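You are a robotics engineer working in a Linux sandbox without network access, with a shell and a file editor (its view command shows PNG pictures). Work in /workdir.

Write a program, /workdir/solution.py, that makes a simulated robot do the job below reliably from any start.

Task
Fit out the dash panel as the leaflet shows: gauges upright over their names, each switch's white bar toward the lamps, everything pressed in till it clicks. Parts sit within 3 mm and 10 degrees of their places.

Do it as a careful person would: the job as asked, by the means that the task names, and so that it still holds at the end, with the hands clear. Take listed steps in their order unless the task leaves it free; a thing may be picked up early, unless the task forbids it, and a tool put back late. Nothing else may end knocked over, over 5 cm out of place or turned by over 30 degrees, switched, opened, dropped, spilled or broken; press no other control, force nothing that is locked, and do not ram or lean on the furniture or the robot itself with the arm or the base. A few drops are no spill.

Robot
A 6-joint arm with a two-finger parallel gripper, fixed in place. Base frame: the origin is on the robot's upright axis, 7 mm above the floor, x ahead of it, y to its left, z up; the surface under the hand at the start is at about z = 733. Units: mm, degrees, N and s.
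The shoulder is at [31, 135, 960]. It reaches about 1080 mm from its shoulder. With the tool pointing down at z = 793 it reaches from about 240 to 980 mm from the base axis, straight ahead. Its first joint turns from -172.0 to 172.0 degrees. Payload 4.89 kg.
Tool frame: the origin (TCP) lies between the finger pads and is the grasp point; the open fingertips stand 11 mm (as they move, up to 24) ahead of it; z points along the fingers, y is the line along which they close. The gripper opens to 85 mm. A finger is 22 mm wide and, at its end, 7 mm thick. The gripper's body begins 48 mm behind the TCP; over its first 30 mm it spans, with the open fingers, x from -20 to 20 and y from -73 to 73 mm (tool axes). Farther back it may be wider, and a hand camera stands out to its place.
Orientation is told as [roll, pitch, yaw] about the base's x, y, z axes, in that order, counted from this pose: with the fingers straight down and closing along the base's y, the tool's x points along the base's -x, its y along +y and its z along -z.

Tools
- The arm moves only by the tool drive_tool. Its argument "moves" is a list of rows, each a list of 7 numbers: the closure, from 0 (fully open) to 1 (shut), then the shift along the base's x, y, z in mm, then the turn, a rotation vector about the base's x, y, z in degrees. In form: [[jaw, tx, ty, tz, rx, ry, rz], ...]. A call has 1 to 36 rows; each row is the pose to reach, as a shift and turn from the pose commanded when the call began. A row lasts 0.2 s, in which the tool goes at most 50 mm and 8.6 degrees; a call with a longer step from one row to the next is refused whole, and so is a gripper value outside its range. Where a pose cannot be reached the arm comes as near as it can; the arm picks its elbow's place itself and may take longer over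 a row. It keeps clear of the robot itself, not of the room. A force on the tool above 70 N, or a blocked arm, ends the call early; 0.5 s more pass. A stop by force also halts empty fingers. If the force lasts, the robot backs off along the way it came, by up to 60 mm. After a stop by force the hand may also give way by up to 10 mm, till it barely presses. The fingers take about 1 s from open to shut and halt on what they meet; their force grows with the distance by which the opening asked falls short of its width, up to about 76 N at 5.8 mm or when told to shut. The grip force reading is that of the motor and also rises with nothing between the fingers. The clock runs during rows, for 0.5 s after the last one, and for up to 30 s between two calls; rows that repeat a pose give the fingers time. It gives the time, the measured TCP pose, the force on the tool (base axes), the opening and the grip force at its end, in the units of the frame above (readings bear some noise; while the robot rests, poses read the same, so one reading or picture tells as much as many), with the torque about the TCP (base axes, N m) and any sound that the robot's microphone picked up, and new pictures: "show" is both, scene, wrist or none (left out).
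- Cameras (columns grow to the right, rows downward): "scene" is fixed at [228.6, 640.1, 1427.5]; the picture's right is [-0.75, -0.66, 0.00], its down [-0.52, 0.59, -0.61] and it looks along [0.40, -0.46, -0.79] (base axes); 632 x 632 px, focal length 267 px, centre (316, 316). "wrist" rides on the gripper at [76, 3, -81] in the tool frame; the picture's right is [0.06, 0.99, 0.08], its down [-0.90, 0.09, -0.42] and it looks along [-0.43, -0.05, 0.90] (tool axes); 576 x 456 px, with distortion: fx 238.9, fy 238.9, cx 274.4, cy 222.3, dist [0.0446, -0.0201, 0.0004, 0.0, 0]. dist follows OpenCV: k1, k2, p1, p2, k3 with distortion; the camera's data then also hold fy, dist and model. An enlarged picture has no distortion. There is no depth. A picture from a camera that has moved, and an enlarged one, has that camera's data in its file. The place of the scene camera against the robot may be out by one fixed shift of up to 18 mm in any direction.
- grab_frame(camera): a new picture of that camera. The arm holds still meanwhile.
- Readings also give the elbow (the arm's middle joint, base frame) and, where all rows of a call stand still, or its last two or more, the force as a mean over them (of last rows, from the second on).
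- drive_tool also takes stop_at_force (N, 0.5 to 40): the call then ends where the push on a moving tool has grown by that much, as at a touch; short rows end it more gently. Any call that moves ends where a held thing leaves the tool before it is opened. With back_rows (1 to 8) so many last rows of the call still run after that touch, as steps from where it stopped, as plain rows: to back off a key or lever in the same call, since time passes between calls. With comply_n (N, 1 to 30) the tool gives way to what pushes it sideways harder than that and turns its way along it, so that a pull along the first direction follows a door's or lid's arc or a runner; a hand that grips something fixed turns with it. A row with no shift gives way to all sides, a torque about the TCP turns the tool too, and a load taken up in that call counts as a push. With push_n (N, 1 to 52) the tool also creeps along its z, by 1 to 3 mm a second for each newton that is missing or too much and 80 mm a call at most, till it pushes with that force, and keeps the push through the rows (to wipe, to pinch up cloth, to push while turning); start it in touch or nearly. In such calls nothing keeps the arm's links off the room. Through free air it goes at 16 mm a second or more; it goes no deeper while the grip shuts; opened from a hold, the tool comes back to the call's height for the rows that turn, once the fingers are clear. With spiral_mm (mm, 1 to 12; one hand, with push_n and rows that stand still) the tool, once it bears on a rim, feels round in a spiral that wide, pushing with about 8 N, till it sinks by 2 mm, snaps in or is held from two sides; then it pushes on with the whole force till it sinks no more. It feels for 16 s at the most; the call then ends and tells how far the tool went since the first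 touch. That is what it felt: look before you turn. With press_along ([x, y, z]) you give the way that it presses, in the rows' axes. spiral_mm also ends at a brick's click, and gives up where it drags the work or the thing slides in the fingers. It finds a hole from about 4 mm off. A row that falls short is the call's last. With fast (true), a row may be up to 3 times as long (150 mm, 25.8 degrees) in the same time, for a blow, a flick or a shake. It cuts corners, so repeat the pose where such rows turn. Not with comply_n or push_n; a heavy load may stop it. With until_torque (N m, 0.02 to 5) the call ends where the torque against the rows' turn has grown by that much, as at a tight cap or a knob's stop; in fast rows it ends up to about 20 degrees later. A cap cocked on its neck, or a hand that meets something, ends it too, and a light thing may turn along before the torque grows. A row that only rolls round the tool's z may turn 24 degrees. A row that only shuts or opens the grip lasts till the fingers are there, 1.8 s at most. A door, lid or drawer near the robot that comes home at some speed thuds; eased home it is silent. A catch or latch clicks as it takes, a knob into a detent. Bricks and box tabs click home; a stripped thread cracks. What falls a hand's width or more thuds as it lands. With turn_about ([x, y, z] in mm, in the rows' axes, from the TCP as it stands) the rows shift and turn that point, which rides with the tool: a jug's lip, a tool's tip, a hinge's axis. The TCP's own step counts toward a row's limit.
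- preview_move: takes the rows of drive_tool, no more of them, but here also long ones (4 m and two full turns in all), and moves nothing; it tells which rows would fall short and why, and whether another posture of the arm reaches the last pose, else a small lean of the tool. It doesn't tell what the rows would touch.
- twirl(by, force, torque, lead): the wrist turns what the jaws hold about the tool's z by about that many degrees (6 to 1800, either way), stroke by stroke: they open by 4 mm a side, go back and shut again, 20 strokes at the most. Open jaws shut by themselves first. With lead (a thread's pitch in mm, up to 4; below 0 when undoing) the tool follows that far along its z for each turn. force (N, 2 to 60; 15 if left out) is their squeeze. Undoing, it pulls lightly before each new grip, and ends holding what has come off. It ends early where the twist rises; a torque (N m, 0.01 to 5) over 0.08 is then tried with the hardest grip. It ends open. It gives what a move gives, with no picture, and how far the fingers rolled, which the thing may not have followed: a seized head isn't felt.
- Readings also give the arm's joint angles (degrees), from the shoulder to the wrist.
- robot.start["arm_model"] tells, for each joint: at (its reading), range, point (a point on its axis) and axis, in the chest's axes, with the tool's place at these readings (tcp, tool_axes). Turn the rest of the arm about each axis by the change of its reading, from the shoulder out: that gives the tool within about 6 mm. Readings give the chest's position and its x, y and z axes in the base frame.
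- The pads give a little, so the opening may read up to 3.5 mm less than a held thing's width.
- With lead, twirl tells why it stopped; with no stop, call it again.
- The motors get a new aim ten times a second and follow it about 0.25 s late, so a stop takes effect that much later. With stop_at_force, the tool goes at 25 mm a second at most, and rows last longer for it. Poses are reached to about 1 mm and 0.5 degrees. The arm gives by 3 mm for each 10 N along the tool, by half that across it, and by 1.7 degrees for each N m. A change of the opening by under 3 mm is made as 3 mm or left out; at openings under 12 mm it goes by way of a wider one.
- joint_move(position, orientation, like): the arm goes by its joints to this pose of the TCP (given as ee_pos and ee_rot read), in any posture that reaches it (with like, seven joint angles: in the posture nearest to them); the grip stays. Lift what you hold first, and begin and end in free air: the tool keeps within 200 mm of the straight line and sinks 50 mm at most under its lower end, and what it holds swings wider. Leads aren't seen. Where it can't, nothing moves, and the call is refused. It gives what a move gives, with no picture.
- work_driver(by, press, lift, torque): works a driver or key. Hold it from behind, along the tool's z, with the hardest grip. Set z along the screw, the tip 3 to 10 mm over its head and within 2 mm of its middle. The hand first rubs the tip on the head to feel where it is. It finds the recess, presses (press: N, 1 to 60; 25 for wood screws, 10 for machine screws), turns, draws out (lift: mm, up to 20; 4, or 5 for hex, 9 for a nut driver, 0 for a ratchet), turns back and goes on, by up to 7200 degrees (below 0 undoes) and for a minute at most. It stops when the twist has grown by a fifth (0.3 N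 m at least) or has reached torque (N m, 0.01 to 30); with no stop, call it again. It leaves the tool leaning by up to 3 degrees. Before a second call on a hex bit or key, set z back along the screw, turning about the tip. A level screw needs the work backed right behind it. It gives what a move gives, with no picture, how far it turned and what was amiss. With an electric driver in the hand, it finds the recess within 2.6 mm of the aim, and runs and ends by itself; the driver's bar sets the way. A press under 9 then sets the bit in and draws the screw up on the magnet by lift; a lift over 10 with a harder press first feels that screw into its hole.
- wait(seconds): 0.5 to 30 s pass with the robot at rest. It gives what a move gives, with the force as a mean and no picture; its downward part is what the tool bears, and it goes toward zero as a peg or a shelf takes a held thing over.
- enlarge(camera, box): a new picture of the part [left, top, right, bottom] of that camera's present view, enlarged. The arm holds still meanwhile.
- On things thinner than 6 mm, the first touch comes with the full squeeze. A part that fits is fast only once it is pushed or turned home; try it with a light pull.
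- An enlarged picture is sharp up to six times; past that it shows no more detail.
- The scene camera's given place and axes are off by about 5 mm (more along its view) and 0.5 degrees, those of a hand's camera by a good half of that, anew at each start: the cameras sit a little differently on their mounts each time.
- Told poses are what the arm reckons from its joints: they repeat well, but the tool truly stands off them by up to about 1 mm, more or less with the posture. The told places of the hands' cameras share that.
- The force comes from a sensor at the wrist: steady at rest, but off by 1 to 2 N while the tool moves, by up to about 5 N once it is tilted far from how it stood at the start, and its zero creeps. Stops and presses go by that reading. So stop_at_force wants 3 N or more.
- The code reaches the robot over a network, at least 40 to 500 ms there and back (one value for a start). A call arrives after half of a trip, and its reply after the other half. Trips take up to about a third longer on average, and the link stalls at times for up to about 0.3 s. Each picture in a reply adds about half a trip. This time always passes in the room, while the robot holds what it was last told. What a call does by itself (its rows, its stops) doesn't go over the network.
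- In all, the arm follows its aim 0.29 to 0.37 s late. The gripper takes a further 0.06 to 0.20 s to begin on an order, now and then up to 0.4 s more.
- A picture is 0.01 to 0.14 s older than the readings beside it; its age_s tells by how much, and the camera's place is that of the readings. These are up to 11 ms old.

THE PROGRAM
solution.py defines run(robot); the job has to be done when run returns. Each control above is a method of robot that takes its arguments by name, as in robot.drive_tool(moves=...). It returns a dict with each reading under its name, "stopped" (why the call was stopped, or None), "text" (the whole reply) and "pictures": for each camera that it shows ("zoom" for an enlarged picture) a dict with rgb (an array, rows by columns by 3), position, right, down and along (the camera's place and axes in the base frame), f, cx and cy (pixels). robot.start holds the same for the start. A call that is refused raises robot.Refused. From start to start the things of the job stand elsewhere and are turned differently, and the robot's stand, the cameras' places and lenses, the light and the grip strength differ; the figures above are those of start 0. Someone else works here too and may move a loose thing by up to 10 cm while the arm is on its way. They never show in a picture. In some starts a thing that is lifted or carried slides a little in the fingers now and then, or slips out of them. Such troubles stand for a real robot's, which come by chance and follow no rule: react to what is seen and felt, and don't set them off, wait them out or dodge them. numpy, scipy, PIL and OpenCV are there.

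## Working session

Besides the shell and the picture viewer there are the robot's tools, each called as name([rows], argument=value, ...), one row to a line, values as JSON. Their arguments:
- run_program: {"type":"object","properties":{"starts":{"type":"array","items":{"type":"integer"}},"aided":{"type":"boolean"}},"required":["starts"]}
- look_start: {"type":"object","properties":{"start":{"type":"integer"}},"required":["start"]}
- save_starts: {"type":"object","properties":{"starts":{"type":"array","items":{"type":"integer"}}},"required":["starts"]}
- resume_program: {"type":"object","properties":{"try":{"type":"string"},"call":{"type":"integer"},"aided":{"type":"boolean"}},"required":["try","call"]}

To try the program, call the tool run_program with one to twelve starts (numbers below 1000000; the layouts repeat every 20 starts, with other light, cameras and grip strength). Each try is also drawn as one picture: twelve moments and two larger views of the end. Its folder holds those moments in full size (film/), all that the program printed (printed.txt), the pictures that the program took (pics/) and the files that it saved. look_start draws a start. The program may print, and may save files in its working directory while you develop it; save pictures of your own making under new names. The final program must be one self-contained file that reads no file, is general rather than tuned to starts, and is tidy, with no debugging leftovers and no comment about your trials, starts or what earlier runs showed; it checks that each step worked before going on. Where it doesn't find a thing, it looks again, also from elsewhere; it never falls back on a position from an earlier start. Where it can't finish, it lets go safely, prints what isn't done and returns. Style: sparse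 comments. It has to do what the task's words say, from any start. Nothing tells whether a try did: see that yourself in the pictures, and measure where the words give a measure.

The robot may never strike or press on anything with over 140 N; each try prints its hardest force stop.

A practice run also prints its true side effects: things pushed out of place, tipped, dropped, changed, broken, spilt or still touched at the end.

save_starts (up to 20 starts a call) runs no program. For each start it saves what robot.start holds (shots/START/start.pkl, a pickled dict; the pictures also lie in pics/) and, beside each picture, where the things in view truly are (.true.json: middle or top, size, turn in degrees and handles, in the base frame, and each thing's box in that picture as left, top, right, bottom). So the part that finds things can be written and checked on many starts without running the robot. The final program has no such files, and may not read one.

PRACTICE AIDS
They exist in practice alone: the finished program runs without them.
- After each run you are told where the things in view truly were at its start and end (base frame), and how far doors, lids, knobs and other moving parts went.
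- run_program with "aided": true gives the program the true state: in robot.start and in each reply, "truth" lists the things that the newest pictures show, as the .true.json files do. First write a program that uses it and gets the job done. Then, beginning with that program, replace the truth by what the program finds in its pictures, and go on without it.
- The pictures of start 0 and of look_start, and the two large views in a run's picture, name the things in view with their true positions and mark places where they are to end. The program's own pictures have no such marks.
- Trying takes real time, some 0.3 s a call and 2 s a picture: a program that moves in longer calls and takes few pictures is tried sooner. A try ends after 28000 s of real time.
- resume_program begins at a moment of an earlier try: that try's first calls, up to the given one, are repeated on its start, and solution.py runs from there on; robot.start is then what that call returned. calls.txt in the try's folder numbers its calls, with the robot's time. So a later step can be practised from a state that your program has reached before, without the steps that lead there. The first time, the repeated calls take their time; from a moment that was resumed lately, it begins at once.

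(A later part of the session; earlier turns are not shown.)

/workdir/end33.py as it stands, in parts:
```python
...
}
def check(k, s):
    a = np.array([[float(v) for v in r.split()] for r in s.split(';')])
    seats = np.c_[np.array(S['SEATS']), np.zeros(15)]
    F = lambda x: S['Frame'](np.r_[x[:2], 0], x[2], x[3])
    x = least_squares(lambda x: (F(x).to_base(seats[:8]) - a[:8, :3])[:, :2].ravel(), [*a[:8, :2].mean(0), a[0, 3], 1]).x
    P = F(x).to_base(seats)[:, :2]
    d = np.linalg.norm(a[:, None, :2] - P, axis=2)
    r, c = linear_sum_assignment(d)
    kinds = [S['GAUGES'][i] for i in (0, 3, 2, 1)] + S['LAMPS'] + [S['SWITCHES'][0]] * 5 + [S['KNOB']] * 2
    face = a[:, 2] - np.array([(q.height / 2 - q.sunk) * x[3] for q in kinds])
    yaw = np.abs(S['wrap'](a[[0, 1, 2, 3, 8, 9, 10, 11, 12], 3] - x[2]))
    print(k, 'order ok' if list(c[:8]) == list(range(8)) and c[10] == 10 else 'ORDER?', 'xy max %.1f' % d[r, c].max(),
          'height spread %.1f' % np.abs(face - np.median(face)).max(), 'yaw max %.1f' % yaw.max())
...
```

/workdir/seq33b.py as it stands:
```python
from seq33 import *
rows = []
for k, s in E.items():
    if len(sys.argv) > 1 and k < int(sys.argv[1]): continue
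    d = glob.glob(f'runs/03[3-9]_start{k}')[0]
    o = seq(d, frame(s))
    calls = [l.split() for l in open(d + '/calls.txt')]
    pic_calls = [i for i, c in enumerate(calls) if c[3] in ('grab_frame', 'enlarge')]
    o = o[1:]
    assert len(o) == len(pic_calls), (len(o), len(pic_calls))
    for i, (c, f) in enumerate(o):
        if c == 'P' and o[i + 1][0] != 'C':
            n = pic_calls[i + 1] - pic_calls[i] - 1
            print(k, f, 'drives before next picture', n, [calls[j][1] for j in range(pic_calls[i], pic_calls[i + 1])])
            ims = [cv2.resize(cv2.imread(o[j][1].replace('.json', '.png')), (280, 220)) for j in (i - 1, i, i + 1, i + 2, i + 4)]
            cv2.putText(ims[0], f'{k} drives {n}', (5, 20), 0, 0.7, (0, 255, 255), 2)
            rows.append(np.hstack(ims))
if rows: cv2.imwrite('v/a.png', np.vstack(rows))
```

run_program(starts=[91208,246801,513364,777715], aided=false)

```text
start 91208: the program ran to its end; ended at 871 s after 446 calls; force stops 0; side effects: none; picture: runs/038_start91208/film.png
truly, at the start (base frame, mm): fuel gauge middle [659.0, -230.0, 760.0], turned -77.0 degrees; oil gauge middle [819.0, -328.0, 767.0], turned 169.0 degrees; water gauge middle [955.0, -413.0, 765.0], turned -171.0 degrees; volts gauge middle [889.0, -147.0, 762.0], turned -139.0 degrees; green warning lamp middle [446.0, -756.0, 767.0], turned -168.0 degrees; red warning lamp middle [373.0, -834.0, 767.0], turned 87.0 degrees; blue warning lamp middle [483.0, -717.0, 767.0], turned 105.0 degrees; orange warning lamp middle [410.0, -795.0, 767.0], turned 108.0 degrees; black rocker switch middle [401.0, -666.0, 757.0], turned -150.0 degrees; black rocker switch middle [331.0, -691.0, 757.0], turned -135.0 degrees; red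 rocker switch middle [278.0, -723.0, 757.0], turned -138.0 degrees; black rocker switch middle [368.0, -571.0, 757.0], turned -135.0 degrees; black rocker switch middle [299.0, -644.0, 757.0], turned -169.0 degrees; cream knob middle [778.0, -231.0, 750.0], turned -125.0 degrees; cream knob middle [708.0, -175.0, 750.0], turned -155.0 degrees
truly, at the end (base frame, mm): fuel gauge middle [731.0, -423.0, 799.0], turned -141.0 degrees; oil gauge middle [666.0, -475.0, 793.0], turned -141.0 degrees; water gauge middle [601.0, -527.0, 795.0], turned -141.0 degrees; volts gauge middle [536.0, -579.0, 797.0], turned -144.0 degrees; green warning lamp middle [658.0, -387.0, 807.0], turned -130.0 degrees; red warning lamp middle [611.0, -425.0, 807.0], turned 126.0 degrees; blue warning lamp middle [564.0, -462.0, 807.0], turned 124.0 degrees; orange warning lamp middle [517.0, -499.0, 807.0], turned 136.0 degrees; black rocker switch middle [632.0, -342.0, 807.0], turned -142.0 degrees; black rocker switch middle [517.0, -434.0, 807.0], turned -141.0 degrees; red rocker switch middle [555.0, -403.0, 807.0], turned -141.0 degrees; black rocker switch middle [594.0, -372.0, 807.0], turned -142.0 degrees; black rocker switch middle [478.0, -464.0, 807.0], turned -142.0 degrees; cream knob middle [679.0, -314.0, 824.0], turned -157.0 degrees; cream knob middle [441.0, -504.0, 824.0], turned 173.0 degrees; leaflet middle [806.0, -696.0, 876.0], turned -148.0 degrees
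The panel is fitted out and every part clicked.

start 246801: the program ran to its end; ended at 727 s after 395 calls; force stops 0; side effects: none; picture: runs/038_start246801/film.png
truly, at the start (base frame, mm): fuel gauge middle [705.0, 528.0, 767.0], turned -86.0 degrees; oil gauge middle [675.0, 634.0, 773.0], turned -141.0 degrees; water gauge middle [824.0, 636.0, 771.0], turned -53.0 degrees; volts gauge middle [610.0, 520.0, 769.0], turned -116.0 degrees; green warning lamp middle [832.0, -137.0, 773.0], turned 0.0 degrees; red warning lamp middle [775.0, 3.0, 773.0], turned -118.0 degrees; blue warning lamp middle [794.0, -44.0, 773.0], turned -6.0 degrees; orange warning lamp middle [813.0, -91.0, 773.0], turned 34.0 degrees; black rocker switch middle [706.0, -22.0, 763.0], turned -84.0 degrees; black rocker switch middle [713.0, -73.0, 763.0], turned -133.0 degrees; red rocker switch middle [550.0, -68.0, 763.0], turned -53.0 degrees; black rocker switch middle [637.0, -45.0, 763.0], turned 81.0 degrees; black rocker switch middle [691.0, -120.0, 763.0], turned 148.0 degrees; cream knob middle [515.0, 474.0, 757.0], turned -97.0 degrees; cream knob middle [538.0, 611.0, 757.0], turned -103.0 degrees
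truly, at the end (base frame, mm): fuel gauge middle [739.0, 384.0, 803.0], turned -84.0 degrees; oil gauge middle [747.0, 306.0, 797.0], turned -85.0 degrees; water gauge middle [754.0, 228.0, 799.0], turned -85.0 degrees; volts gauge middle [762.0, 150.0, 801.0], turned -84.0 degrees; green warning lamp middle [673.0, 345.0, 811.0], turned 31.0 degrees; red warning lamp middle [678.0, 288.0, 811.0], turned -83.0 degrees; blue warning lamp middle [684.0, 232.0, 811.0], turned 27.0 degrees; orange warning lamp middle [689.0, 176.0, 811.0], turned 61.0 degrees; black rocker switch middle [629.0, 302.0, 811.0], turned -85.0 degrees; black rocker switch middle [642.0, 164.0, 811.0], turned -84.0 degrees; red rocker switch middle [633.0, 256.0, 811.0], turned -84.0 degrees; black rocker switch middle [624.0, 348.0, 811.0], turned -84.0 degrees; black rocker switch middle [637.0, 210.0, 811.0], turned -85.0 degrees; cream knob middle [654.0, 114.0, 827.0], turned -121.0 degrees; cream knob middle [626.0, 399.0, 827.0], turned -128.0 degrees; leaflet middle [943.0, 335.0, 887.0], turned -79.0 degrees
The panel is fitted out and every part clicked.

start 513364: the program ran to its end; ended at 709 s after 417 calls; force stops 0; side effects: none; picture: runs/038_start513364/film.png
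truly, at the start (base frame, mm): fuel gauge middle [727.0, 601.0, 763.0], turned -27.0 degrees; oil gauge middle [783.0, 498.0, 770.0], turned -117.0 degrees; water gauge middle [671.0, 466.0, 767.0], turned -73.0 degrees; volts gauge middle [906.0, 478.0, 765.0], turned -104.0 degrees; green warning lamp middle [816.0, -62.0, 769.0], turned 127.0 degrees; red warning lamp middle [764.0, -216.0, 769.0], turned -130.0 degrees; blue warning lamp middle [781.0, -164.0, 769.0], turned -114.0 degrees; orange warning lamp middle [799.0, -113.0, 769.0], turned 146.0 degrees; black rocker switch middle [611.0, -210.0, 759.0], turned -31.0 degrees; black rocker switch middle [552.0, 581.0, 759.0], turned 180.0 degrees; red rocker switch middle [613.0, -83.0, 759.0], turned -83.0 degrees; black rocker switch middle [554.0, 40.0, 759.0], turned -84.0 degrees; black rocker switch middle [548.0, 486.0, 759.0], turned -72.0 degrees; cream knob middle [709.0, -65.0, 753.0], turned -95.0 degrees; cream knob middle [668.0, -124.0, 753.0], turned -71.0 degrees
truly, at the end (base frame, mm): fuel gauge middle [780.0, 348.0, 802.0], turned -88.0 degrees; oil gauge middle [781.0, 264.0, 796.0], turned -90.0 degrees; water gauge middle [781.0, 180.0, 798.0], turned -90.0 degrees; volts gauge middle [782.0, 96.0, 800.0], turned -90.0 degrees; green warning lamp middle [706.0, 312.0, 811.0], turned 107.0 degrees; red warning lamp middle [706.0, 252.0, 811.0], turned -69.0 degrees; blue warning lamp middle [707.0, 191.0, 811.0], turned -53.0 degrees; orange warning lamp middle [707.0, 131.0, 811.0], turned 166.0 degrees; black rocker switch middle [654.0, 320.0, 810.0], turned -89.0 degrees; black rocker switch middle [654.0, 271.0, 810.0], turned -89.0 degrees; red rocker switch middle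 [655.0, 221.0, 810.0], turned -90.0 degrees; black rocker switch middle [655.0, 122.0, 810.0], turned -89.0 degrees; black rocker switch middle [655.0, 171.0, 810.0], turned -89.0 degrees; cream knob middle [661.0, 374.0, 827.0], turned -76.0 degrees; cream knob middle [663.0, 68.0, 827.0], turned -51.0 degrees; leaflet middle [1008.0, 194.0, 867.0], turned -73.0 degrees
The panel is fitted out and every part clicked.

start 777715: the program ran to its end; ended at 727 s after 417 calls; force stops 0; side effects: none; picture: runs/038_start777715/film.png
truly, at the start (base frame, mm): fuel gauge middle [683.0, 604.0, 752.0], turned -49.0 degrees; oil gauge middle [810.0, 481.0, 758.0], turned -147.0 degrees; water gauge middle [866.0, 552.0, 756.0], turned -91.0 degrees; volts gauge middle [731.0, 462.0, 754.0], turned -102.0 degrees; green warning lamp middle [767.0, -129.0, 758.0], turned 2.0 degrees; red warning lamp middle [765.0, -178.0, 758.0], turned 151.0 degrees; blue warning lamp middle [768.0, -81.0, 758.0], turned -36.0 degrees; orange warning lamp middle [764.0, -227.0, 758.0], turned -22.0 degrees; black rocker switch middle [700.0, -37.0, 749.0], turned -83.0 degrees; black rocker switch middle [693.0, -87.0, 749.0], turned -78.0 degrees; red rocker switch middle [684.0, -189.0, 749.0], turned -59.0 degrees; black rocker switch middle [608.0, -31.0, 749.0], turned -10.0 degrees; black rocker switch middle [566.0, -163.0, 749.0], turned -134.0 degrees; cream knob middle [666.0, 443.0, 743.0], turned -106.0 degrees; cream knob middle [601.0, 524.0, 743.0], turned -58.0 degrees; lamp block middle [766.0, -154.0, 742.0], turned -92.0 degrees
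truly, at the end (base frame, mm): fuel gauge middle [774.0, 311.0, 787.0], turned -89.0 degrees; oil gauge middle [773.0, 236.0, 782.0], turned -91.0 degrees; water gauge middle [773.0, 160.0, 783.0], turned -89.0 degrees; volts gauge middle [773.0, 84.0, 785.0], turned -90.0 degrees; green warning lamp middle [707.0, 280.0, 795.0], turned 53.0 degrees; red warning lamp middle [706.0, 225.0, 795.0], turned -159.0 degrees; blue warning lamp middle [706.0, 171.0, 795.0], turned -15.0 degrees; orange warning lamp middle [706.0, 116.0, 795.0], turned 7.0 degrees; black rocker switch middle [659.0, 109.0, 795.0], turned -90.0 degrees; black rocker switch middle [660.0, 243.0, 795.0], turned -90.0 degrees; red rocker switch middle [660.0, 198.0, 795.0], turned -90.0 degrees; black rocker switch middle [660.0, 153.0, 795.0], turned -90.0 degrees; black rocker switch middle [660.0, 288.0, 795.0], turned -90.0 degrees; cream knob middle [666.0, 60.0, 810.0], turned -127.0 degrees; cream knob middle [667.0, 336.0, 810.0], turned -79.0 degrees; leaflet middle [1003.0, 121.0, 866.0], turned -75.0 degrees
The panel is fitted out and every part clicked.
```

```bash
cd /workdir && python - <<'EOF'
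s = open('end33.py').read()
add = '''}
E = {91208:"731 -423 799 -141;666 -475 793 -141;601 -527 795 -141;536 -579 797 -144;658 -387 807 0;611 -425 807 0;564 -462 807 0;517 -499 807 0;632 -342 807 -142;517 -434 807 -141;555 -403 807 -141;594 -372 807 -142;478 -464 807 -142;679 -314 824 0;441 -504 824 0",
246801:"739 384 803 -84;747 306 797 -85;754 228 799 -85;762 150 801 -84;673 345 811 0;678 288 811 0;684 232 811 0;689 176 811 0;629 302 811 -85;642 164 811 -84;633 256 811 -84;624 348 811 -84;637 210 811 -85;654 114 827 0;626 399 827 0",
513364:"780 348 802 -88;781 264 796 -90;781 180 798 -90;782 96 800 -90;706 312 811 0;706 252 811 0;707 191 811 0;707 131 811 0;654 320 810 -89;654 271 810 -89;655 221 810 -90;655 122 810 -89;655 171 810 -89;661 374 827 0;663 68 827 0",
777715:"774 311 787 -89;773 236 782 -91;773 160 783 -89;773 84 785 -90;707 280 795 0;706 225 795 0;706 171 795 0;706 116 795 0;659 109 795 -90;660 243 795 -90;660 198 795 -90;660 153 795 -90;660 288 795 -90;666 60 810 0;667 336 810 0",
}
def check'''
open('end33.py', 'w').write(s.replace('}\ndef check', add))
EOF
python end33.py; python seq33.py; python seq33b.py; cmp solution.py final_v1.py && echo final
```

```text
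91208 order ok xy max 0.8 height spread 0.7 yaw max 2.6
246801 order ok xy max 0.7 height spread 0.7 yaw max 0.5
513364 order ok xy max 0.6 height spread 0.3 yaw max 1.6
777715 order ok xy max 0.8 height spread 0.7 yaw max 1.2
91208 15 15 wiiPC wiiPC wiiPC wiiPC wiiPC wiiPC wiiPC wiiPC iiiiiwiiPC wiiPC wiiPC wiiPC wiiPC wiiPC wiiPC iiiiiiiii
246801 16 15 wiiPwiiPC wiiPC wiiPC wiiPC wiiPC wiiPC wiiPC wiiPC iiiiwiiPC wiiPC wiiPC wiiPC wiiPC wiiPC wiiPC iiiiiiii
513364 15 15 wiiPC wiiPC wiiPC wiiPC wiiPC wiiPC wiiPC wiiPC iiiiwiiPC wiiPC wiiPC wiiPC wiiPC wiiPC wiiPC iiiiiiii
777715 15 15 wiiPC wiiPC wiiPC wiiPC wiiPC wiiPC wiiPC wiiPC iiiiwiiPC wiiPC wiiPC wiiPC wiiPC wiiPC wiiPC iiiiiiii
246801 runs/038_start246801/pics/043_zoom.json drives before next picture 1 ['73.4', '75.4']
final
```

View /workdir/v/a.png

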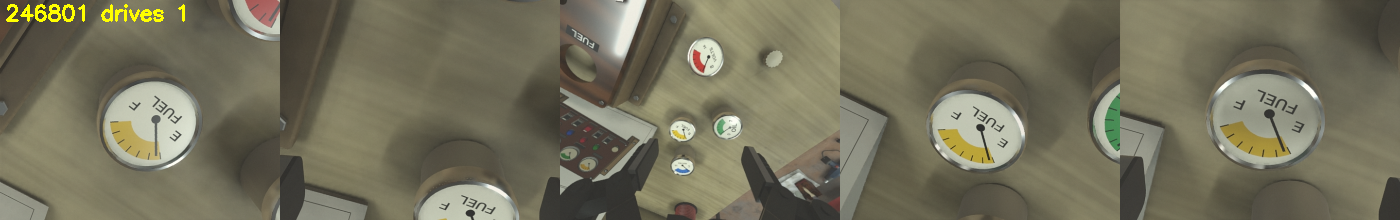

